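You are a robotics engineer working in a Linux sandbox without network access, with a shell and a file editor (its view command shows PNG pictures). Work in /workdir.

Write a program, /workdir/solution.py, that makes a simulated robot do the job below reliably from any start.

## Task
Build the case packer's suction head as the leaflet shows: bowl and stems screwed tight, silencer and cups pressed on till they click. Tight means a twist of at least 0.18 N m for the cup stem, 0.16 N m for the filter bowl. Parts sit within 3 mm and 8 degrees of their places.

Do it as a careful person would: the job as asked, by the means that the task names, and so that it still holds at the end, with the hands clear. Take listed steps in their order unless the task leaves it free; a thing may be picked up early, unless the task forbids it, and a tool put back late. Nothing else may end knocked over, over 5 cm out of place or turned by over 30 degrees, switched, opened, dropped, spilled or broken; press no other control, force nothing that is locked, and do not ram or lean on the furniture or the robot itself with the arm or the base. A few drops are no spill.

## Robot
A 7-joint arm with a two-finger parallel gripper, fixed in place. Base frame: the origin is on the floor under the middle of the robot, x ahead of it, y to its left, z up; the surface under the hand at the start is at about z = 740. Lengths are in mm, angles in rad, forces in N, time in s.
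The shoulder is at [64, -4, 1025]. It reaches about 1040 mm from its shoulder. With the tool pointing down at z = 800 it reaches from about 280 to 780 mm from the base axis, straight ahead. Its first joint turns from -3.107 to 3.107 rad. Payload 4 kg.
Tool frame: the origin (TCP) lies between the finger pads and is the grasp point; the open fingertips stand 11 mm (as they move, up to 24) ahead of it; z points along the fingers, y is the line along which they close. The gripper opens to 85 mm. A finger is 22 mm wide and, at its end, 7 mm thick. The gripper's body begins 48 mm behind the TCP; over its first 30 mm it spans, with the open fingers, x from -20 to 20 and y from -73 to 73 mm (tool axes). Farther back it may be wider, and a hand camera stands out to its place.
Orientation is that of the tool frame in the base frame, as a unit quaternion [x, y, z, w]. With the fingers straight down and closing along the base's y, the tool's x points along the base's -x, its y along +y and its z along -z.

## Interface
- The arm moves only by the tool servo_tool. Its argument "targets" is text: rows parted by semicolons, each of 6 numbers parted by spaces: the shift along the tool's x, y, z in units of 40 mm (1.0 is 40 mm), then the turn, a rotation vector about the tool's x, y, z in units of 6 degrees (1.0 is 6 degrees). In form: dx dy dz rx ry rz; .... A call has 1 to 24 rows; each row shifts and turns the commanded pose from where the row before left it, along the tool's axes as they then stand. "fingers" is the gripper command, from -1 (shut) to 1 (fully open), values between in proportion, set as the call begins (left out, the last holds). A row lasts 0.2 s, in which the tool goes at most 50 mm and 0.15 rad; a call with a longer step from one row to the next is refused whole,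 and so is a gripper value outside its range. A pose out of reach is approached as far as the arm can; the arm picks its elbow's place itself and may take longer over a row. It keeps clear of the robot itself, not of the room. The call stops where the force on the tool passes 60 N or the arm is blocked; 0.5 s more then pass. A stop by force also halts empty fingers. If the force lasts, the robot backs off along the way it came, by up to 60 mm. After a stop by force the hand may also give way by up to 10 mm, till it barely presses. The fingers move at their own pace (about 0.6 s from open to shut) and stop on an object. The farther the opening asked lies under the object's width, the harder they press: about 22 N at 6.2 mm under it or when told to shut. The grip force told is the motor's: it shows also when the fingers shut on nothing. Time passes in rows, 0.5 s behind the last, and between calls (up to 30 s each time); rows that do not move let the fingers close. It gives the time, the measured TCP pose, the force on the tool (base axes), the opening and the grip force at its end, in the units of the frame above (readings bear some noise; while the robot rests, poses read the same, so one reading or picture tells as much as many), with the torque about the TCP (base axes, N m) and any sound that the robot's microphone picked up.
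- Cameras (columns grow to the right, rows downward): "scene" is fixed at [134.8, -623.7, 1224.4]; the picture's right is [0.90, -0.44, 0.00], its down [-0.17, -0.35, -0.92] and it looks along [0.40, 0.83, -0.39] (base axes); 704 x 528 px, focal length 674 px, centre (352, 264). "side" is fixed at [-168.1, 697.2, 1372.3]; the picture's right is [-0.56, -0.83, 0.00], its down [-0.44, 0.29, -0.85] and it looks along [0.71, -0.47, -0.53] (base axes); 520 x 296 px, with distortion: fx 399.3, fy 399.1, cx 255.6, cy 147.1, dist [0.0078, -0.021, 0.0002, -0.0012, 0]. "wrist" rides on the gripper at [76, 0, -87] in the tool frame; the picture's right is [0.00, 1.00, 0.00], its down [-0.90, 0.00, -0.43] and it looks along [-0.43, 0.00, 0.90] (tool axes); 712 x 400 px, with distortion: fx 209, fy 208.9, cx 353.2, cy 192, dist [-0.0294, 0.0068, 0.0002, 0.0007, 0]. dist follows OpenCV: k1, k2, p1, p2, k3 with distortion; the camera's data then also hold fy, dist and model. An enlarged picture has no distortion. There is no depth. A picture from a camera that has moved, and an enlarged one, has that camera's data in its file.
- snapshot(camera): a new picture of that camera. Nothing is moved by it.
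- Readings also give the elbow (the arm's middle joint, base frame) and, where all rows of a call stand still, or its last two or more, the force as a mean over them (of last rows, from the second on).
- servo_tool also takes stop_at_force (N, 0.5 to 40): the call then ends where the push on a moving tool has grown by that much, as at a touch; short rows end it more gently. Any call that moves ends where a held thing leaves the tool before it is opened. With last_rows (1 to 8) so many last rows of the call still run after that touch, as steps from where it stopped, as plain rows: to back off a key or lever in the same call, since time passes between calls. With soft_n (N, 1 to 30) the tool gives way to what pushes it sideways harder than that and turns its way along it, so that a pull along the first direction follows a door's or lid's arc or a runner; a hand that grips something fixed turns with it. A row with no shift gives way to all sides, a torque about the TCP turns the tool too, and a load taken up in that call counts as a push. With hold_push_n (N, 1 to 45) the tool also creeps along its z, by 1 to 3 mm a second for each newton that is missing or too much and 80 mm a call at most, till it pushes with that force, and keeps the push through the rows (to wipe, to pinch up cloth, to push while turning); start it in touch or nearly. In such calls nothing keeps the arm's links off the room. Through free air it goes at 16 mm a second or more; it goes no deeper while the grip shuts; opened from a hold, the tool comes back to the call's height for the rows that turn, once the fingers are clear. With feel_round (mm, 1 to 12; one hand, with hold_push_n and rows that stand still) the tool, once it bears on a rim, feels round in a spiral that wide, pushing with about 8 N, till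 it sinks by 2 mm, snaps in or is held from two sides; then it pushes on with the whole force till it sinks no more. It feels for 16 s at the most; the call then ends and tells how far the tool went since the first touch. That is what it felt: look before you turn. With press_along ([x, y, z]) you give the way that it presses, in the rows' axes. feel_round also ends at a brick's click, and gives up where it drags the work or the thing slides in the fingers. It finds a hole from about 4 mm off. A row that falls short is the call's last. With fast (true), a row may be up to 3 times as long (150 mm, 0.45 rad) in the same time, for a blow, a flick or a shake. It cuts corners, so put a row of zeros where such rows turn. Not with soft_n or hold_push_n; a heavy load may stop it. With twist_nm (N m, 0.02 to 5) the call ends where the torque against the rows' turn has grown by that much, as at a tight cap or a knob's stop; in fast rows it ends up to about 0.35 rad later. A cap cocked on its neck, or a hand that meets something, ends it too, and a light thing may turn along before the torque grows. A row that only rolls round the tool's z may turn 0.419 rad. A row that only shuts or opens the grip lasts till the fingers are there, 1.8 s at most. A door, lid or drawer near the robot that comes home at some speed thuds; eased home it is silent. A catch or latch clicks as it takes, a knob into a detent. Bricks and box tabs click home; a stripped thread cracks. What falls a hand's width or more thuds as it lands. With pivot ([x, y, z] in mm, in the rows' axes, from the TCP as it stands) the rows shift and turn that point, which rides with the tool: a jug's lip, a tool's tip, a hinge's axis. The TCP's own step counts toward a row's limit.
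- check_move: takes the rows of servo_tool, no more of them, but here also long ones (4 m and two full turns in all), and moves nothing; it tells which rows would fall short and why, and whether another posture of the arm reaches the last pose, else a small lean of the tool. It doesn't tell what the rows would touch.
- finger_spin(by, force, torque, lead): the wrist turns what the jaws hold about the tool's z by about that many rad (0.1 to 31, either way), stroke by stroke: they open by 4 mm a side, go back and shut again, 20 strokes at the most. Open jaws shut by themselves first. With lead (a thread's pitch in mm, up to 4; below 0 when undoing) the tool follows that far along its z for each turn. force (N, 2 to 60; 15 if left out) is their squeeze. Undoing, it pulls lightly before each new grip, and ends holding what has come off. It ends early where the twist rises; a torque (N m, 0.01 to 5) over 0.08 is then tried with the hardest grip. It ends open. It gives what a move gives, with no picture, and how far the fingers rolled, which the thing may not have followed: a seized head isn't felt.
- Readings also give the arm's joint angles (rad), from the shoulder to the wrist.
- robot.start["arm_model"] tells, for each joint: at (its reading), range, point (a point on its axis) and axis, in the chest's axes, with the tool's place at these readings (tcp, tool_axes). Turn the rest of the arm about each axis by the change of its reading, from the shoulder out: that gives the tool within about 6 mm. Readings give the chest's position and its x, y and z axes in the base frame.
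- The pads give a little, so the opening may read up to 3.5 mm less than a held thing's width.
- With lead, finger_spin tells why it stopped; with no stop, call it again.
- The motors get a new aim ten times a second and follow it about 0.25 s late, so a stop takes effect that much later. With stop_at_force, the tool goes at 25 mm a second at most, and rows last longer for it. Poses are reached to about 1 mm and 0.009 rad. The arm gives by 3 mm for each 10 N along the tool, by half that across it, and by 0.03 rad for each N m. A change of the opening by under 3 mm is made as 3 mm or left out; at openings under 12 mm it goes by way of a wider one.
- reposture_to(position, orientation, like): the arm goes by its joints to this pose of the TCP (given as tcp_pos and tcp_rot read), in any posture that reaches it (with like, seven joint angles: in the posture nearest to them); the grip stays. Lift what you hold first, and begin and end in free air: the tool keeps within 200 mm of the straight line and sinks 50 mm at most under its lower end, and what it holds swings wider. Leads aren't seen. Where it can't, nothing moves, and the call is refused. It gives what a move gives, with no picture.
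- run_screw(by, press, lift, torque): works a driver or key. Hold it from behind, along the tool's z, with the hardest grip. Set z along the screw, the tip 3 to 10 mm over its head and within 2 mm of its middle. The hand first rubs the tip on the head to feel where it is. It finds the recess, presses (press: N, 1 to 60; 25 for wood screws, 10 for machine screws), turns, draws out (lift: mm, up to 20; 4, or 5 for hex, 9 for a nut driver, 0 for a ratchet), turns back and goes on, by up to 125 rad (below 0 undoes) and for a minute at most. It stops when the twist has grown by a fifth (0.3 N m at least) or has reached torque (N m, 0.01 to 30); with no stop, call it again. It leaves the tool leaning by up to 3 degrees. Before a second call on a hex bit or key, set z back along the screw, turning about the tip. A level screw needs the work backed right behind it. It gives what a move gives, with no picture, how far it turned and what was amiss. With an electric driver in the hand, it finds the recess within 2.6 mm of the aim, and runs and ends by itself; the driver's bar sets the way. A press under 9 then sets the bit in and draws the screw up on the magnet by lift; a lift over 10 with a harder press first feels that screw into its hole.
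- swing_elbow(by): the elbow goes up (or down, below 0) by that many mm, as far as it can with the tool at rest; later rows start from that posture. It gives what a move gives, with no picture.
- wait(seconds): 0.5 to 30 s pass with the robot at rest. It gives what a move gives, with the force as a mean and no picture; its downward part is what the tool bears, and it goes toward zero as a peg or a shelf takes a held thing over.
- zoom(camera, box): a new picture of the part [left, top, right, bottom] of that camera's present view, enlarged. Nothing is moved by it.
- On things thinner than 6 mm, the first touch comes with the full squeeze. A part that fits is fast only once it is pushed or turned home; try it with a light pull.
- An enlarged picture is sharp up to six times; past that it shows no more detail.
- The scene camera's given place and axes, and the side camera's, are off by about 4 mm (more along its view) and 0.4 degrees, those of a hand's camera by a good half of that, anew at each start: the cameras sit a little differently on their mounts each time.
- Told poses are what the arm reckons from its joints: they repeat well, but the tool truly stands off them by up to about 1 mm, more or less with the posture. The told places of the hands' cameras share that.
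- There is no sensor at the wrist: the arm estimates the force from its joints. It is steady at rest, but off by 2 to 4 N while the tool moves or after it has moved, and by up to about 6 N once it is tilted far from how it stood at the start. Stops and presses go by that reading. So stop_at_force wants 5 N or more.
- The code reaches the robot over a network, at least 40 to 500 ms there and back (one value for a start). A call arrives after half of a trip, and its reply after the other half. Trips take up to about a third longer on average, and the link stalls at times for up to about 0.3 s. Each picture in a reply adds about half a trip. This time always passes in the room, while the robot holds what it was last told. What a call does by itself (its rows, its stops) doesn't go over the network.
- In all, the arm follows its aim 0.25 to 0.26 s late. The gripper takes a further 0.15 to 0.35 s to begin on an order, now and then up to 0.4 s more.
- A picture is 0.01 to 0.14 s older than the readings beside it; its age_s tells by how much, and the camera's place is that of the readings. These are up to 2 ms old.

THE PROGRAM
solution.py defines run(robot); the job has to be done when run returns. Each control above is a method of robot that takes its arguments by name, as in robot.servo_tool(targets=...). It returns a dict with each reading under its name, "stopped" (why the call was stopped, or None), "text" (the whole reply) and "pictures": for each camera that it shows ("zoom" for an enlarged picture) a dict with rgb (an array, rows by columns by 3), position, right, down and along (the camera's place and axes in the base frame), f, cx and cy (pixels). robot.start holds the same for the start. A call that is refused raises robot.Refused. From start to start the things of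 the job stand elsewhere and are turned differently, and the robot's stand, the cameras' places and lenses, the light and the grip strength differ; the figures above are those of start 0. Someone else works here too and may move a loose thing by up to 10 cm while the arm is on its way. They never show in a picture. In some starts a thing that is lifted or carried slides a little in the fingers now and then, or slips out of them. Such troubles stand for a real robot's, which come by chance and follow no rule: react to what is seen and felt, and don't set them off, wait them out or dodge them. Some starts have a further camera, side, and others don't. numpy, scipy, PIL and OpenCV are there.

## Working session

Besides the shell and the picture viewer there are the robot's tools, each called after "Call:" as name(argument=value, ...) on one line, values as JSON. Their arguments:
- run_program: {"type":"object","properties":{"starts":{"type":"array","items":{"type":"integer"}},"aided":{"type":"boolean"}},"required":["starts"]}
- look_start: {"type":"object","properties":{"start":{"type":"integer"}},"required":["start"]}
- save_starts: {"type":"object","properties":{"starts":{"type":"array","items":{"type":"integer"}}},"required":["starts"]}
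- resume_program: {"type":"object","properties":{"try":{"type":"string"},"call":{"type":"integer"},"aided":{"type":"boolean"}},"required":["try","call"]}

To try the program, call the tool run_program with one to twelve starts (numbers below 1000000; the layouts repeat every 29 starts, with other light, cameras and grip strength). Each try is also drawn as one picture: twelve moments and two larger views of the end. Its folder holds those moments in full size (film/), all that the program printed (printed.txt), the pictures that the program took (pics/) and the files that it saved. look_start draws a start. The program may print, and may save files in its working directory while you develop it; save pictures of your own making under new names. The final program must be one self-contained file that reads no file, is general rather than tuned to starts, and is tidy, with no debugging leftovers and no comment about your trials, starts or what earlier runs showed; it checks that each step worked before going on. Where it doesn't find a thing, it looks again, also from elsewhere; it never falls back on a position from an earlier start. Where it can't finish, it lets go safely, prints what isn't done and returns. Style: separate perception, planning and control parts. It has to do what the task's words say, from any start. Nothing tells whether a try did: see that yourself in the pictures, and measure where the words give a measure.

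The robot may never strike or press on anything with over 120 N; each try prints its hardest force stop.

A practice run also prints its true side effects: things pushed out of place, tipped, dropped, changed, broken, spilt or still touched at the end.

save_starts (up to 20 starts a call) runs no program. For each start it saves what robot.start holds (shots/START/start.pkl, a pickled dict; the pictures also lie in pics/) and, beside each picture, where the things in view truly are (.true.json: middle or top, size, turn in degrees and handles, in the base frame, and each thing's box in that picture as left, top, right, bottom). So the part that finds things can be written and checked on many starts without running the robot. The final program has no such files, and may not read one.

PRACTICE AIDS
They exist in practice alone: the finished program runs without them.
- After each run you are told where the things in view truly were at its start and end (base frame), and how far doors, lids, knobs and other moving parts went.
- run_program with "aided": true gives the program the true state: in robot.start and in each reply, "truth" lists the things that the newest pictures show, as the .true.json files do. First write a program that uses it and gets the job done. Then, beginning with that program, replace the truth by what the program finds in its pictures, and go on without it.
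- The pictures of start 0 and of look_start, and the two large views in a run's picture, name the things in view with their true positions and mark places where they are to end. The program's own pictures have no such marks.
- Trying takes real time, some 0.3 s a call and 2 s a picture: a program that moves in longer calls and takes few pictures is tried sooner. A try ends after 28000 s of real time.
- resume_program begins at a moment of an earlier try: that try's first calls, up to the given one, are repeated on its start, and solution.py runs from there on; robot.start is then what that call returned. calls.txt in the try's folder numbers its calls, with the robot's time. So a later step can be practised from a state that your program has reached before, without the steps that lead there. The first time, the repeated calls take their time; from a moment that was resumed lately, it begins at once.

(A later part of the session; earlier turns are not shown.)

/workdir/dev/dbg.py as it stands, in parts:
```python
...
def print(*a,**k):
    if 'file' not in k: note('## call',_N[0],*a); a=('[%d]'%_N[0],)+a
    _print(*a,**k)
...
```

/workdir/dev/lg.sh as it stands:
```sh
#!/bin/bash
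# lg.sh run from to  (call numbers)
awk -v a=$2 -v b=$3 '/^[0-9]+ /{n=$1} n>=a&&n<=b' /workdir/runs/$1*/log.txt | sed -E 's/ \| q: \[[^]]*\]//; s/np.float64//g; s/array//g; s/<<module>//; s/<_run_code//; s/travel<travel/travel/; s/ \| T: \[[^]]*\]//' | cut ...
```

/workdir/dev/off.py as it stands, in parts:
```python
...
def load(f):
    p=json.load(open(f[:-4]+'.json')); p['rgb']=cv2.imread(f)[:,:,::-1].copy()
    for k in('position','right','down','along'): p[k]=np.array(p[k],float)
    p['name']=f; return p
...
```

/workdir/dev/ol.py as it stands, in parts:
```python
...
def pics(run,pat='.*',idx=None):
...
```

```bash
cd /workdir; dev/lg.sh 016_start3 55 75 260
```

```text
55 servo insert {'stop_at_force': 6.0, 'n': 16} 97.3 | [595.9, -173.1, 832.0] | F: [-1.5, -1.4, 1.6] | w: 22.7 | g: 39.3 | stopped in row 16: the force on the tool changed by as much as was asked; the commanded pose now lies on the row's line, as far along as 
   insert foot -0.3 (5.2s)
56 servo grip<release<confirm {'fingers': -0.22, 'n': 1} 98.5 | [595.9, -173.1, 832.0] | F: [-1.4, -1.5, 1.2] | w: 32.8 | g: 0.1
57 servo confirm {'n': 2} 99.5 | [595.7, -173.1, 866.3] | F: [-0.8, -3.1, -3.4] | w: 32.8 | g: 0.0
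58 zoom confirm pic 21 
   fit filter element 3 at [ 596.05 -173.81  806.09] d_tool [ 0.86  0.46 -0.09] turn 0.0 match 0.89 seen 1.00
   work_through DONE filter element (28.0, 0.0) t=100 real=109 (40.6s)
   choose bowl [ 462. -193.  765.] up roll 0 tilt 0 lean 0 end 0 slack 16 (0.1s)
59 servo travel<fetch {'fingers': 0.49, 'n': 5} 101.7 | [462.1, -191.7, 824.2] | F: [-0.2, 0.7, 0.8] | w: 64.1 | g: 0.1
60 zoom inspect<fetch pic 22 
   fit filter bowl 2 at [ 460.34 -193.93  765.1 ] d_tool [-0.7   1.81 -0.  ] turn 0.0 match 0.81 seen 1.00
   fit filter bowl 2 at [ 458.64 -193.73  765.1 ] d_tool [-1.61  0.56 -0.01] turn 0.0 match 0.47 seen 1.00
61 servo take<fetch {'stop_at_force': 8.0, 'n': 11} 105.1 | [460.1, -194.3, 775.6] | F: [-0.1, -2.1, 1.1] | w: 64.1 | g: 0.0
62 servo grip<take<fetch {'fingers': -1.0, 'n': 1} 106.9 | [459.6, -194.3, 776.1] | F: [0.2, -0.3, -0.6] | w: 44.5 | g: 39.4
63 servo take<fetch {'n': 1} 107.7 | [460.7, -193.3, 811.1] | F: [0.2, -1.4, -1.9] | w: 44.5 | g: 39.8
64 zoom take<fetch pic 23 
   fit filter bowl 2 at [ 460.51 -193.53  800.1 ] d_tool [-0.62  0.29 -0.  ] turn 0.0 match 0.84 seen 0.73
   fit filter bowl 4 at [ 460.7  -193.66  800.55] d_tool [ 0.22  0.04 -0.44] turn 0.0 match 0.86 seen 0.73
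65 servo travel<align {'n': 8} 110.4 | [595.6, -173.2, 922.5] | F: [-1.9, -0.7, -1.7] | w: 44.5 | g: 39.3
66 zoom align pic 24 
   fit filter bowl 2 at [ 595.32 -173.51  911.5 ] d_tool [-0.03  0.1  -0.  ] turn 0.0 match 0.90 seen 0.72
   fit filter bowl 4 at [ 595.54 -173.59  911.77] d_tool [ 0.23  0.01 -0.27] turn 0.5 match 0.90 seen 0.72
   adjust_plate (([ 596.77, -201.51]), (91.0), '', (0.68)) (0.1s)
   site_offset [ 0.92 -0.41  0.  ] (0.1s)
67 servo go<insert {'n': 2} 112.0 | [597.0, -174.0, 871.8] | F: [-0.5, -0.6, -0.2] | w: 44.5 | g: 39.9
68 servo insert {'n': 5} 113.6 | [596.1, -173.1, 862.0] | F: [0.2, -0.1, 1.9] | w: 44.5 | g: 39.2
69 servo insert {'stop_at_force': 6.0, 'n': 22} 118.6 | [596.1, -172.9, 830.9] | F: [-3.6, -1.6, 4.7] | w: 44.0 | g: 38.9
   insert foot 6.8 (7.0s)
70 finge spin<screw {'by': 31.0, 'force': 20, 'torque': 0.3, 'lead': 2.0} 182.6 | [595.4, -172.7, 827.8] | F: [-0.1, -0.8, -0.8] | w: 65.5 | g: 0.0 | fingers rolled: 15.882 | strokes: 6
71 finge spin<screw {'by': 31.0, 'force': 20, 'torque': 0.3, 'lead': 2.0} 210.2 | [594.9, -173.1, 828.0] | F: [0.2, 0.2, -0.9] | w: 64.4 | g: 0.0 | fingers rolled: 2.496 | strokes: 3 | stopped: the twist at the wrist rose to the torque asked for
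72 servo grip<release<confirm {'fingers': 0.33, 'n': 1} 211.2 | [594.9, -173.1, 828.0] | F: [0.2, 0.2, -0.8] | w: 56.3 | g: 0.0
73 servo confirm {'n': 3} 212.4 | [594.9, -172.9, 880.9] | F: [-1.8, -2.0, -1.7] | w: 56.3 | g: 0.0
74 zoom confirm pic 25 
   fit filter bowl 3 at [ 596.15 -172.63  813.79] d_tool [-0.92 -0.08 -0.19] turn 0.0 match 0.90 seen 1.00
   work_through DONE filter bowl (28.0, 0.0) t=212 real=194 (85.2s)
   choose silencer [ 688. -299.  749.] yaw-140 roll -4 tilt 0 lean 0 end 1 slack 16 (0.4s)
75 servo travel<fetch {'fingers': 0.27, 'n': 17} 217.4 | [687.5, -298.9, 794.1] | F: [-2.1, -1.3, -1.4] | w: 53.2 | g: 0.0
```

```bash
cd /workdir; python3 - <<'E'
import pickle
P=pickle.load(open('runs/019_start3/pics.pkl','rb'))
print(len(P)); print([(t['name'],t['centre'],t.get('yaw')) for t in P[0]['truth']])
print(P[0]['truth'][0])
E
dev/lg.sh 019_start3 14 72 230 | grep -v zoom | cut -c1-200; cat runs/019_start3/calls.txt | sed -n 68,74p | cut -c1-400
```

```text
20
[('spacer ring', [560.0, 184.0, 744.0], 118.0), ('dust strainer', [696.0, -231.0, 749.0], 4.0), ('spacer ring', [407.0, -47.0, 744.0], -175.0), ('dust strainer', [507.0, -512.0, 749.0], -95.0), ('spacer ring', [726.0, 228.0, 744.0], -32.0), ('dust strainer', [687.0, -63.0, 749.0], -37.0), ('spacer ring', [620.0, 9.0, 744.0], 120.0), ('dust strainer', [738.0, -261.0, 749.0], -4.0), ('filter element', [595.0, -172.0, 806.0], 55.0), ('cup stem', [732.0, -78.0, 752.0], 2.0), ('suction cup', [499.0, -270.0, 759.0], -22.0), ('cup stem', [576.0, 85.0, 752.0], 150.0), ('suction cup', [570.0, -412.0, 759.0], -32.0), ('cup stem', [476.0, 148.0, 752.0], -54.0), ('suction cup', [429.0, -354.0, 759.0], 156.0), ('cup stem', [389.0, 91.0, 752.0], -83.0)]
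{'name': 'spacer ring', 'centre': [560.0, 184.0, 744.0], 'size': [24.0, 23.0, 8.0], 'yaw': 118.0, 'tilt': 0, 'foot_top_z': [740.0, 748.0]}
14 servo roll<experiment {'n': 1} 226.7 | [594.7, -173.4, 828.5] | F: [-0.7, 0.3, -1.3] | w: 64.4 | g: 0.1
## call 14 free [0.1, 0.06, 0.08, -0.01, 0.15, 0.15, -0.06, -0.02, 0.03, 0.2, 0.03, -0.13]
15 servo grip<experiment {'fingers': -1.0, 'n': 1} 228.4 | [594.8, -172.9, 828.8] | F: [-1.4, 1.6, 2.9] | w: 45.6 | g: 40.2
## call 16 grip -0.38 40.2 []
17 servo roll<experiment {'n': 1} 229.4 | [594.8, -172.9, 828.8] | F: [-0.7, 1.1, 3.2] | w: 45.6 | g: 40.1
19 servo roll<experiment {'n': 1} 230.4 | [595.0, -172.8, 828.7] | F: [-1.1, -0.6, 2.1] | w: 45.6 | g: 39.6
20 servo roll<experiment {'n': 1} 231.2 | [595.9, -172.7, 828.8] | F: [0.5, -0.1, 0.9] | w: 45.6 | g: 39.7
22 servo roll<experiment {'n': 1} 232.3 | [596.7, -173.0, 828.7] | F: [1.2, -1.3, 1.9] | w: 45.1 | g: 38.6
23 servo roll<experiment {'n': 1} 233.1 | [595.8, -173.1, 828.7] | F: [0.9, -0.2, 2.8] | w: 45.1 | g: 38.1
25 servo roll<experiment {'n': 1} 234.2 | [595.1, -172.8, 828.8] | F: [2.2, -1.3, 2.5] | w: 44.8 | g: 37.4
26 servo roll<experiment {'n': 1} 235.0 | [594.4, -172.6, 828.9] | F: [-0.5, 0.6, 1.9] | w: 44.5 | g: 35.7
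28 servo roll<experiment {'n': 1} 236.0 | [594.4, -172.4, 828.9] | F: [-0.4, -1.0, 2.2] | w: 44.0 | g: 34.6
29 servo roll<experiment {'n': 1} 236.8 | [593.6, -172.1, 828.9] | F: [-2.0, 1.2, 3.1] | w: 43.7 | g: 33.3
31 servo roll<experiment {'n': 1} 237.8 | [593.9, -172.2, 829.0] | F: [-2.0, 0.5, 2.6] | w: 43.7 | g: 32.8
32 servo roll<experiment {'n': 1} 238.6 | [594.3, -172.3, 828.8] | F: [0.2, 0.5, 2.2] | w: 43.7 | g: 33.1
34 servo roll<experiment {'n': 1} 239.6 | [594.1, -172.2, 828.7] | F: [0.6, 0.0, 2.4] | w: 43.7 | g: 33.6
35 servo roll<experiment {'n': 1} 240.4 | [594.9, -172.6, 828.5] | F: [1.0, -0.5, 2.5] | w: 44.5 | g: 35.2
37 servo roll<experiment {'n': 1} 241.4 | [595.5, -172.8, 828.8] | F: [0.9, 0.7, 2.4] | w: 44.8 | g: 35.8
## call 37 -1:0.40: -3:0.93: -5:0.70: -7:0.76: -9:0.55: -11:0.48: -13:0.57: -15:0.59: -17:0.40: -18:0.82: -20:1.04: -21:1.42: -24:1.00: -26:1.15: []
38 servo roll<experiment {'n': 1} 242.2 | [595.5, -172.8, 828.8] | F: [2.5, 1.1, 1.7] | w: 44.8 | g: 36.2
40 servo roll<experiment {'n': 1} 243.3 | [595.5, -172.8, 828.8] | F: [2.8, 1.6, 1.3] | w: 44.8 | g: 36.7
41 servo roll<experiment {'n': 1} 244.1 | [595.5, -172.8, 828.8] | F: [2.0, 1.1, 0.9] | w: 44.8 | g: 36.4
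43 servo roll<experiment {'n': 1} 245.1 | [595.5, -172.8, 828.8] | F: [3.7, 1.7, 1.8] | w: 44.8 | g: 36.7
44 servo roll<experiment {'n': 1} 245.9 | [595.5, -172.8, 828.8] | F: [2.1, 1.3, 1.7] | w: 44.8 | g: 36.5
46 servo roll<experiment {'n': 1} 246.9 | [595.5, -172.8, 828.8] | F: [1.4, 1.3, 2.0] | w: 44.8 | g: 36.6
47 servo roll<experiment {'n': 1} 247.7 | [595.5, -172.8, 828.9] | F: [0.8, 2.0, 2.3] | w: 44.8 | g: 36.6
49 servo roll<experiment {'n': 1} 248.7 | [595.5, -172.8, 828.9] | F: [2.9, 2.0, 3.4] | w: 44.8 | g: 36.4
50 servo roll<experiment {'n': 1} 249.5 | [595.5, -172.7, 828.9] | F: [2.1, 2.4, 1.7] | w: 44.8 | g: 35.9
52 servo roll<experiment {'n': 1} 250.5 | [595.4, -172.7, 828.9] | F: [2.1, 1.9, 2.0] | w: 44.8 | g: 36.3
53 servo roll<experiment {'n': 1} 251.3 | [595.4, -172.7, 828.9] | F: [1.4, 1.8, 2.8] | w: 44.8 | g: 36.2
55 servo roll<experiment {'n': 1} 252.4 | [595.4, -172.7, 828.9] | F: [2.0, 1.4, 3.3] | w: 44.8 | g: 36.3
56 servo roll<experiment {'n': 1} 253.2 | [595.4, -172.7, 828.9] | F: [3.3, 1.8, 2.5] | w: 44.8 | g: 36.6
58 servo roll<experiment {'n': 1} 254.2 | [595.5, -172.7, 828.9] | F: [2.1, 0.0, 3.9] | w: 44.8 | g: 36.7
59 servo roll<experiment {'n': 1} 255.1 | [595.4, -172.7, 829.0] | F: [3.3, 0.4, 3.2] | w: 44.8 | g: 36.4
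61 servo roll<experiment {'n': 1} 256.0 | [595.4, -172.7, 829.0] | F: [1.4, 1.5, 2.1] | w: 44.8 | g: 35.7
62 servo roll<experiment {'n': 1} 256.9 | [595.5, -172.7, 829.0] | F: [0.8, 1.9, 2.9] | w: 44.8 | g: 36.3
64 servo roll<experiment {'n': 1} 257.9 | [595.4, -172.7, 829.0] | F: [0.4, 1.4, 2.0] | w: 44.8 | g: 36.1
65 servo roll<experiment {'n': 1} 258.7 | [595.4, -172.7, 829.0] | F: [0.0, 1.8, 2.3] | w: 44.8 | g: 36.6
67 servo roll<experiment {'n': 1} 259.7 | [595.4, -172.7, 829.0] | F: [1.3, 0.5, 2.7] | w: 44.8 | g: 36.0
68 servo roll<experiment {'n': 1} 260.5 | [595.4, -172.7, 829.0] | F: [0.8, 1.9, 2.0] | w: 44.8 | g: 36.0
70 servo roll<experiment {'n': 1} 261.6 | [595.5, -172.6, 829.0] | F: [0.8, 1.5, 2.7] | w: 44.8 | g: 36.2
## call 70 -26:0.15: -25:-0.23: -23:-0.17: -21:-0.26: -19:-0.18: -16:-0.15: -15:-0.20: -12:-0.15: -10:-0.12: -9:-0.09: -6:-0.10: -4:-0.10: -2:0.14: -0:0.03: 2:0.09: 4:0.11: 6:0.11: 8:0.05: 10:0.01: 12
68 113.6 s servo_tool
69 118.6 s servo_tool
70 182.6 s finger_spin
71 210.2 s finger_spin
72 211.8 s wait
73 211.9 s snapshot
74 212.2 s zoom
```

```bash
cd /workdir; for s in 0 1 2 3; do echo "start $s"; grep -B1 site_offset runs/016_start$s/log.txt | grep -v '^--' | paste - - | sed -E 's/ +/ /g' | cut -c1-170; done
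```

```text
start 0
 adjust_plate (array([593.86, 201.24]), np.float64(90.39), '', np.float64(0.67)) (0.1s)	 site_offset [ 0.02 -0.14 0. ] (0.1s)
 adjust_plate (array([593.94, 201.05]), np.float64(89.94), '', np.float64(0.65)) (0.2s)	 site_offset [ 0.32 -0.33 0. ] (0.2s)
 adjust_plate (array([593.54, 201.08]), np.float64(90.19), '', np.float64(0.78)) (0.1s)	 site_offset [-0.05 -0.3 0. ] (0.1s)
 adjust_plate (array([593.36, 201.73]), np.float64(90.01), '', np.float64(0.82)) (0.2s)	 site_offset [-0.25 0.38 0. ] (0.2s)
 adjust_plate (array([594.58, 200.49]), np.float64(90.74), '', np.float64(0.59)) (0.3s)	 site_offset [-0.15 -0.38 0. ] (0.3s)
 adjust_plate (array([593.59, 200.74]), np.float64(89.94), '', np.float64(0.79)) (0.2s)	 site_offset [-0.25 -0.56 0. ] (0.2s)
start 1
 adjust_plate (array([646.21, -49.08]), np.float64(90.12), '', np.float64(0.74)) (0.2s)	 site_offset [ 0.38 -0.37 0. ] (0.2s)
 adjust_plate (array([646.08, -48.58]), np.float64(90.09), '', np.float64(0.62)) (0.1s)	 site_offset [0.27 0.13 0. ] (0.1s)
 adjust_plate (array([645.6 , -48.99]), np.float64(90.09), '', np.float64(0.67)) (0.1s)	 site_offset [-0.24 -0.29 0. ] (0.1s)
 adjust_plate (array([645.76, -48.86]), np.float64(90.14), '', np.float64(0.82)) (0.2s)	 site_offset [-0.1 -0.17 0. ] (0.2s)
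 adjust_plate (array([644.34, -48.06]), np.float64(89.24), '', np.float64(0.7)) (0.2s)	 site_offset [-0.14 -0.03 0. ] (0.2s)
 adjust_plate (array([645.78, -48.91]), np.float64(90.1), '', np.float64(0.76)) (0.2s)	 site_offset [-0.07 -0.2 0. ] (0.2s)
 adjust_plate (array([645.47, -48.6 ]), np.float64(89.95), '', np.float64(0.6)) (0.2s)	 site_offset [-0.6 -0.02 0. ] (0.2s)
 adjust_plate (array([646.02, -49.03]), np.float64(90.19), '', np.float64(1.0)) (0.2s)	 site_offset [ 0.09 -0.38 0. ] (0.2s)
 adjust_plate (array([646.06, -48.61]), np.float64(89.78), '', np.float64(1.0)) (0.1s)	 site_offset [ 0.75 -0.16 0. ] (0.1s)
 adjust_plate (array([646.1 , -49.56]), np.float64(89.8), '', np.float64(1.0)) (0.2s)	 site_offset [-0.21 -0.62 0. ] (0.2s)
 adjust_plate (array([645.83, -49.41]), np.float64(90.14), '', np.float64(1.0)) (0.1s)	 site_offset [ 0.03 -0.69 0. ] (0.1s)
 fit cup stem 2 at [602.82 38.88 821. ] d_tool [ 0.15 0.34 -0. ] turn 0.0 match 0.94 seen 0.99	 site_offset [ 0.17 -0.33 0. ] (0.2s)
 fit cup stem 2 at [688.9 38.91 821. ] d_tool [ 0.23 0.49 -0. ] turn 0.0 match 0.91 seen 1.00	 site_offset [ 0.26 -0.48 0. ] (0.1s)
 fit cup stem 2 at [ 602.77 -137.24 821. ] d_tool [-0.12 0.49 0. ] turn 0.0 match 0.93 seen 1.00	 site_offset [-0.23 -0.44 0. ] (0.1s)
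 fit cup stem 2 at [ 688.64 -136.9 821. ] d_tool [-0.3 0.36 -0. ] turn 0.0 match 0.91 seen 0.99	 site_offset [-0.37 -0.29 0. ] (0.1s)
start 2
 adjust_plate (array([ 644.18, -101.36]), np.float64(90.82), '', np.float64(0.72)) (0.2s)	 site_offset [ 0.64 -0.89 0. ] (0.2s)
 adjust_plate (array([ 644.43, -101.28]), np.float64(90.93), '', np.float64(0.72)) (0.1s)	 site_offset [ 0.84 -0.81 0. ] (0.1s)
 adjust_plate (array([ 642.7, -101.1]), np.float64(90.93), '', np.float64(0.81)) (0.1s)	 site_offset [-0.89 -0.63 0. ] (0.1s)
 adjust_plate (array([ 644.52, -100.11]), np.float64(90.89), '', np.float64(0.82)) (0.2s)	 site_offset [0.99 0.39 0. ] (0.2s)
 adjust_plate (array([ 642.93, -100.29]), np.float64(89.73), '', np.float64(0.25)) (0.3s)	 site_offset [0. 0. 0.] (0.3s)
 adjust_plate (array([ 642.6 , -100.71]), np.float64(90.96), '', np.float64(0.79)) (0.2s)	 site_offset [-0.94 -0.26 0. ] (0.2s)
 adjust_plate (array([ 643.94, -100.51]), np.float64(91.1), '', np.float64(0.16)) (0.1s)	 site_offset [0. 0. 0.] (0.1s)
 adjust_plate (array([ 644.95, -100.3 ]), np.float64(91.0), '', np.float64(1.0)) (0.1s)	 site_offset [1.25 0.11 0. ] (0.1s)
 adjust_plate (array([ 644.2 , -101.94]), np.float64(91.12), '', np.float64(1.0)) (0.1s)	 site_offset [ 0.32 -1.33 0. ] (0.1s)
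 adjust_plate (array([ 644.65, -101.62]), np.float64(90.89), '', np.float64(1.0)) (0.1s)	 site_offset [ 1.13 -1.18 0. ] (0.1s)
 adjust_plate (array([ 643.62, -102.32]), np.float64(91.52), '', np.float64(1.0)) (0.2s)	 site_offset [-0.89 -1.42 0. ] (0.2s)
 adjust_plate (array([ 643.62, -102. ]), np.float64(91.37), '', np.float64(1.0)) (0.1s)	 site_offset [-0.66 -1.21 0. ] (0.1s)
start 3
 adjust_plate (array([ 596.23, -201.51]), np.float64(90.76), '', np.float64(0.73)) (0.2s)	 site_offset [ 0.49 -0.4 0. ] (0.2s)
 adjust_plate (array([ 596.77, -201.51]), np.float64(91.0), '', np.float64(0.68)) (0.1s)	 site_offset [ 0.92 -0.41 0. ] (0.1s)
 adjust_plate (array([ 595.09, -201.71]), np.float64(90.82), '', np.float64(0.74)) (0.2s)	 site_offset [-0.71 -0.61 0. ] (0.2s)
 adjust_plate (array([ 596.76, -200.66]), np.float64(90.81), '', np.float64(0.77)) (0.2s)	 site_offset [1.06 0.49 0. ] (0.2s)
 adjust_plate (array([ 595.88, -201.69]), np.float64(90.67), '', np.float64(0.25)) (0.2s)	 site_offset [0. 0. 0.] (0.2s)
 adjust_plate (array([ 594.8 , -200.85]), np.float64(91.08), '', np.float64(0.75)) (0.2s)	 site_offset [-0.64 0.09 0. ] (0.2s)
 adjust_plate (array([ 595.16, -200.98]), np.float64(90.58), '', np.float64(0.42)) (0.2s)	 site_offset [0. 0. 0.] (0.2s)
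 adjust_plate (array([ 597.29, -201.01]), np.float64(90.83), '', np.float64(1.0)) (0.2s)	 site_offset [1.56 0.12 0. ] (0.2s)
 adjust_plate (array([ 596.88, -201.25]), np.float64(90.82), '', np.float64(1.0)) (0.1s)	 site_offset [ 1.16 -0.11 0. ] (0.1s)
 adjust_plate (array([ 596.92, -201.09]), np.float64(90.82), '', np.float64(1.0)) (0.1s)	 site_offset [1.2 0.04 0. ] (0.1s)
 adjust_plate (array([ 597. , -200.99]), np.float64(90.83), '', np.float64(1.0)) (0.2s)	 site_offset [1.25 0.14 0. ] (0.2s)
```

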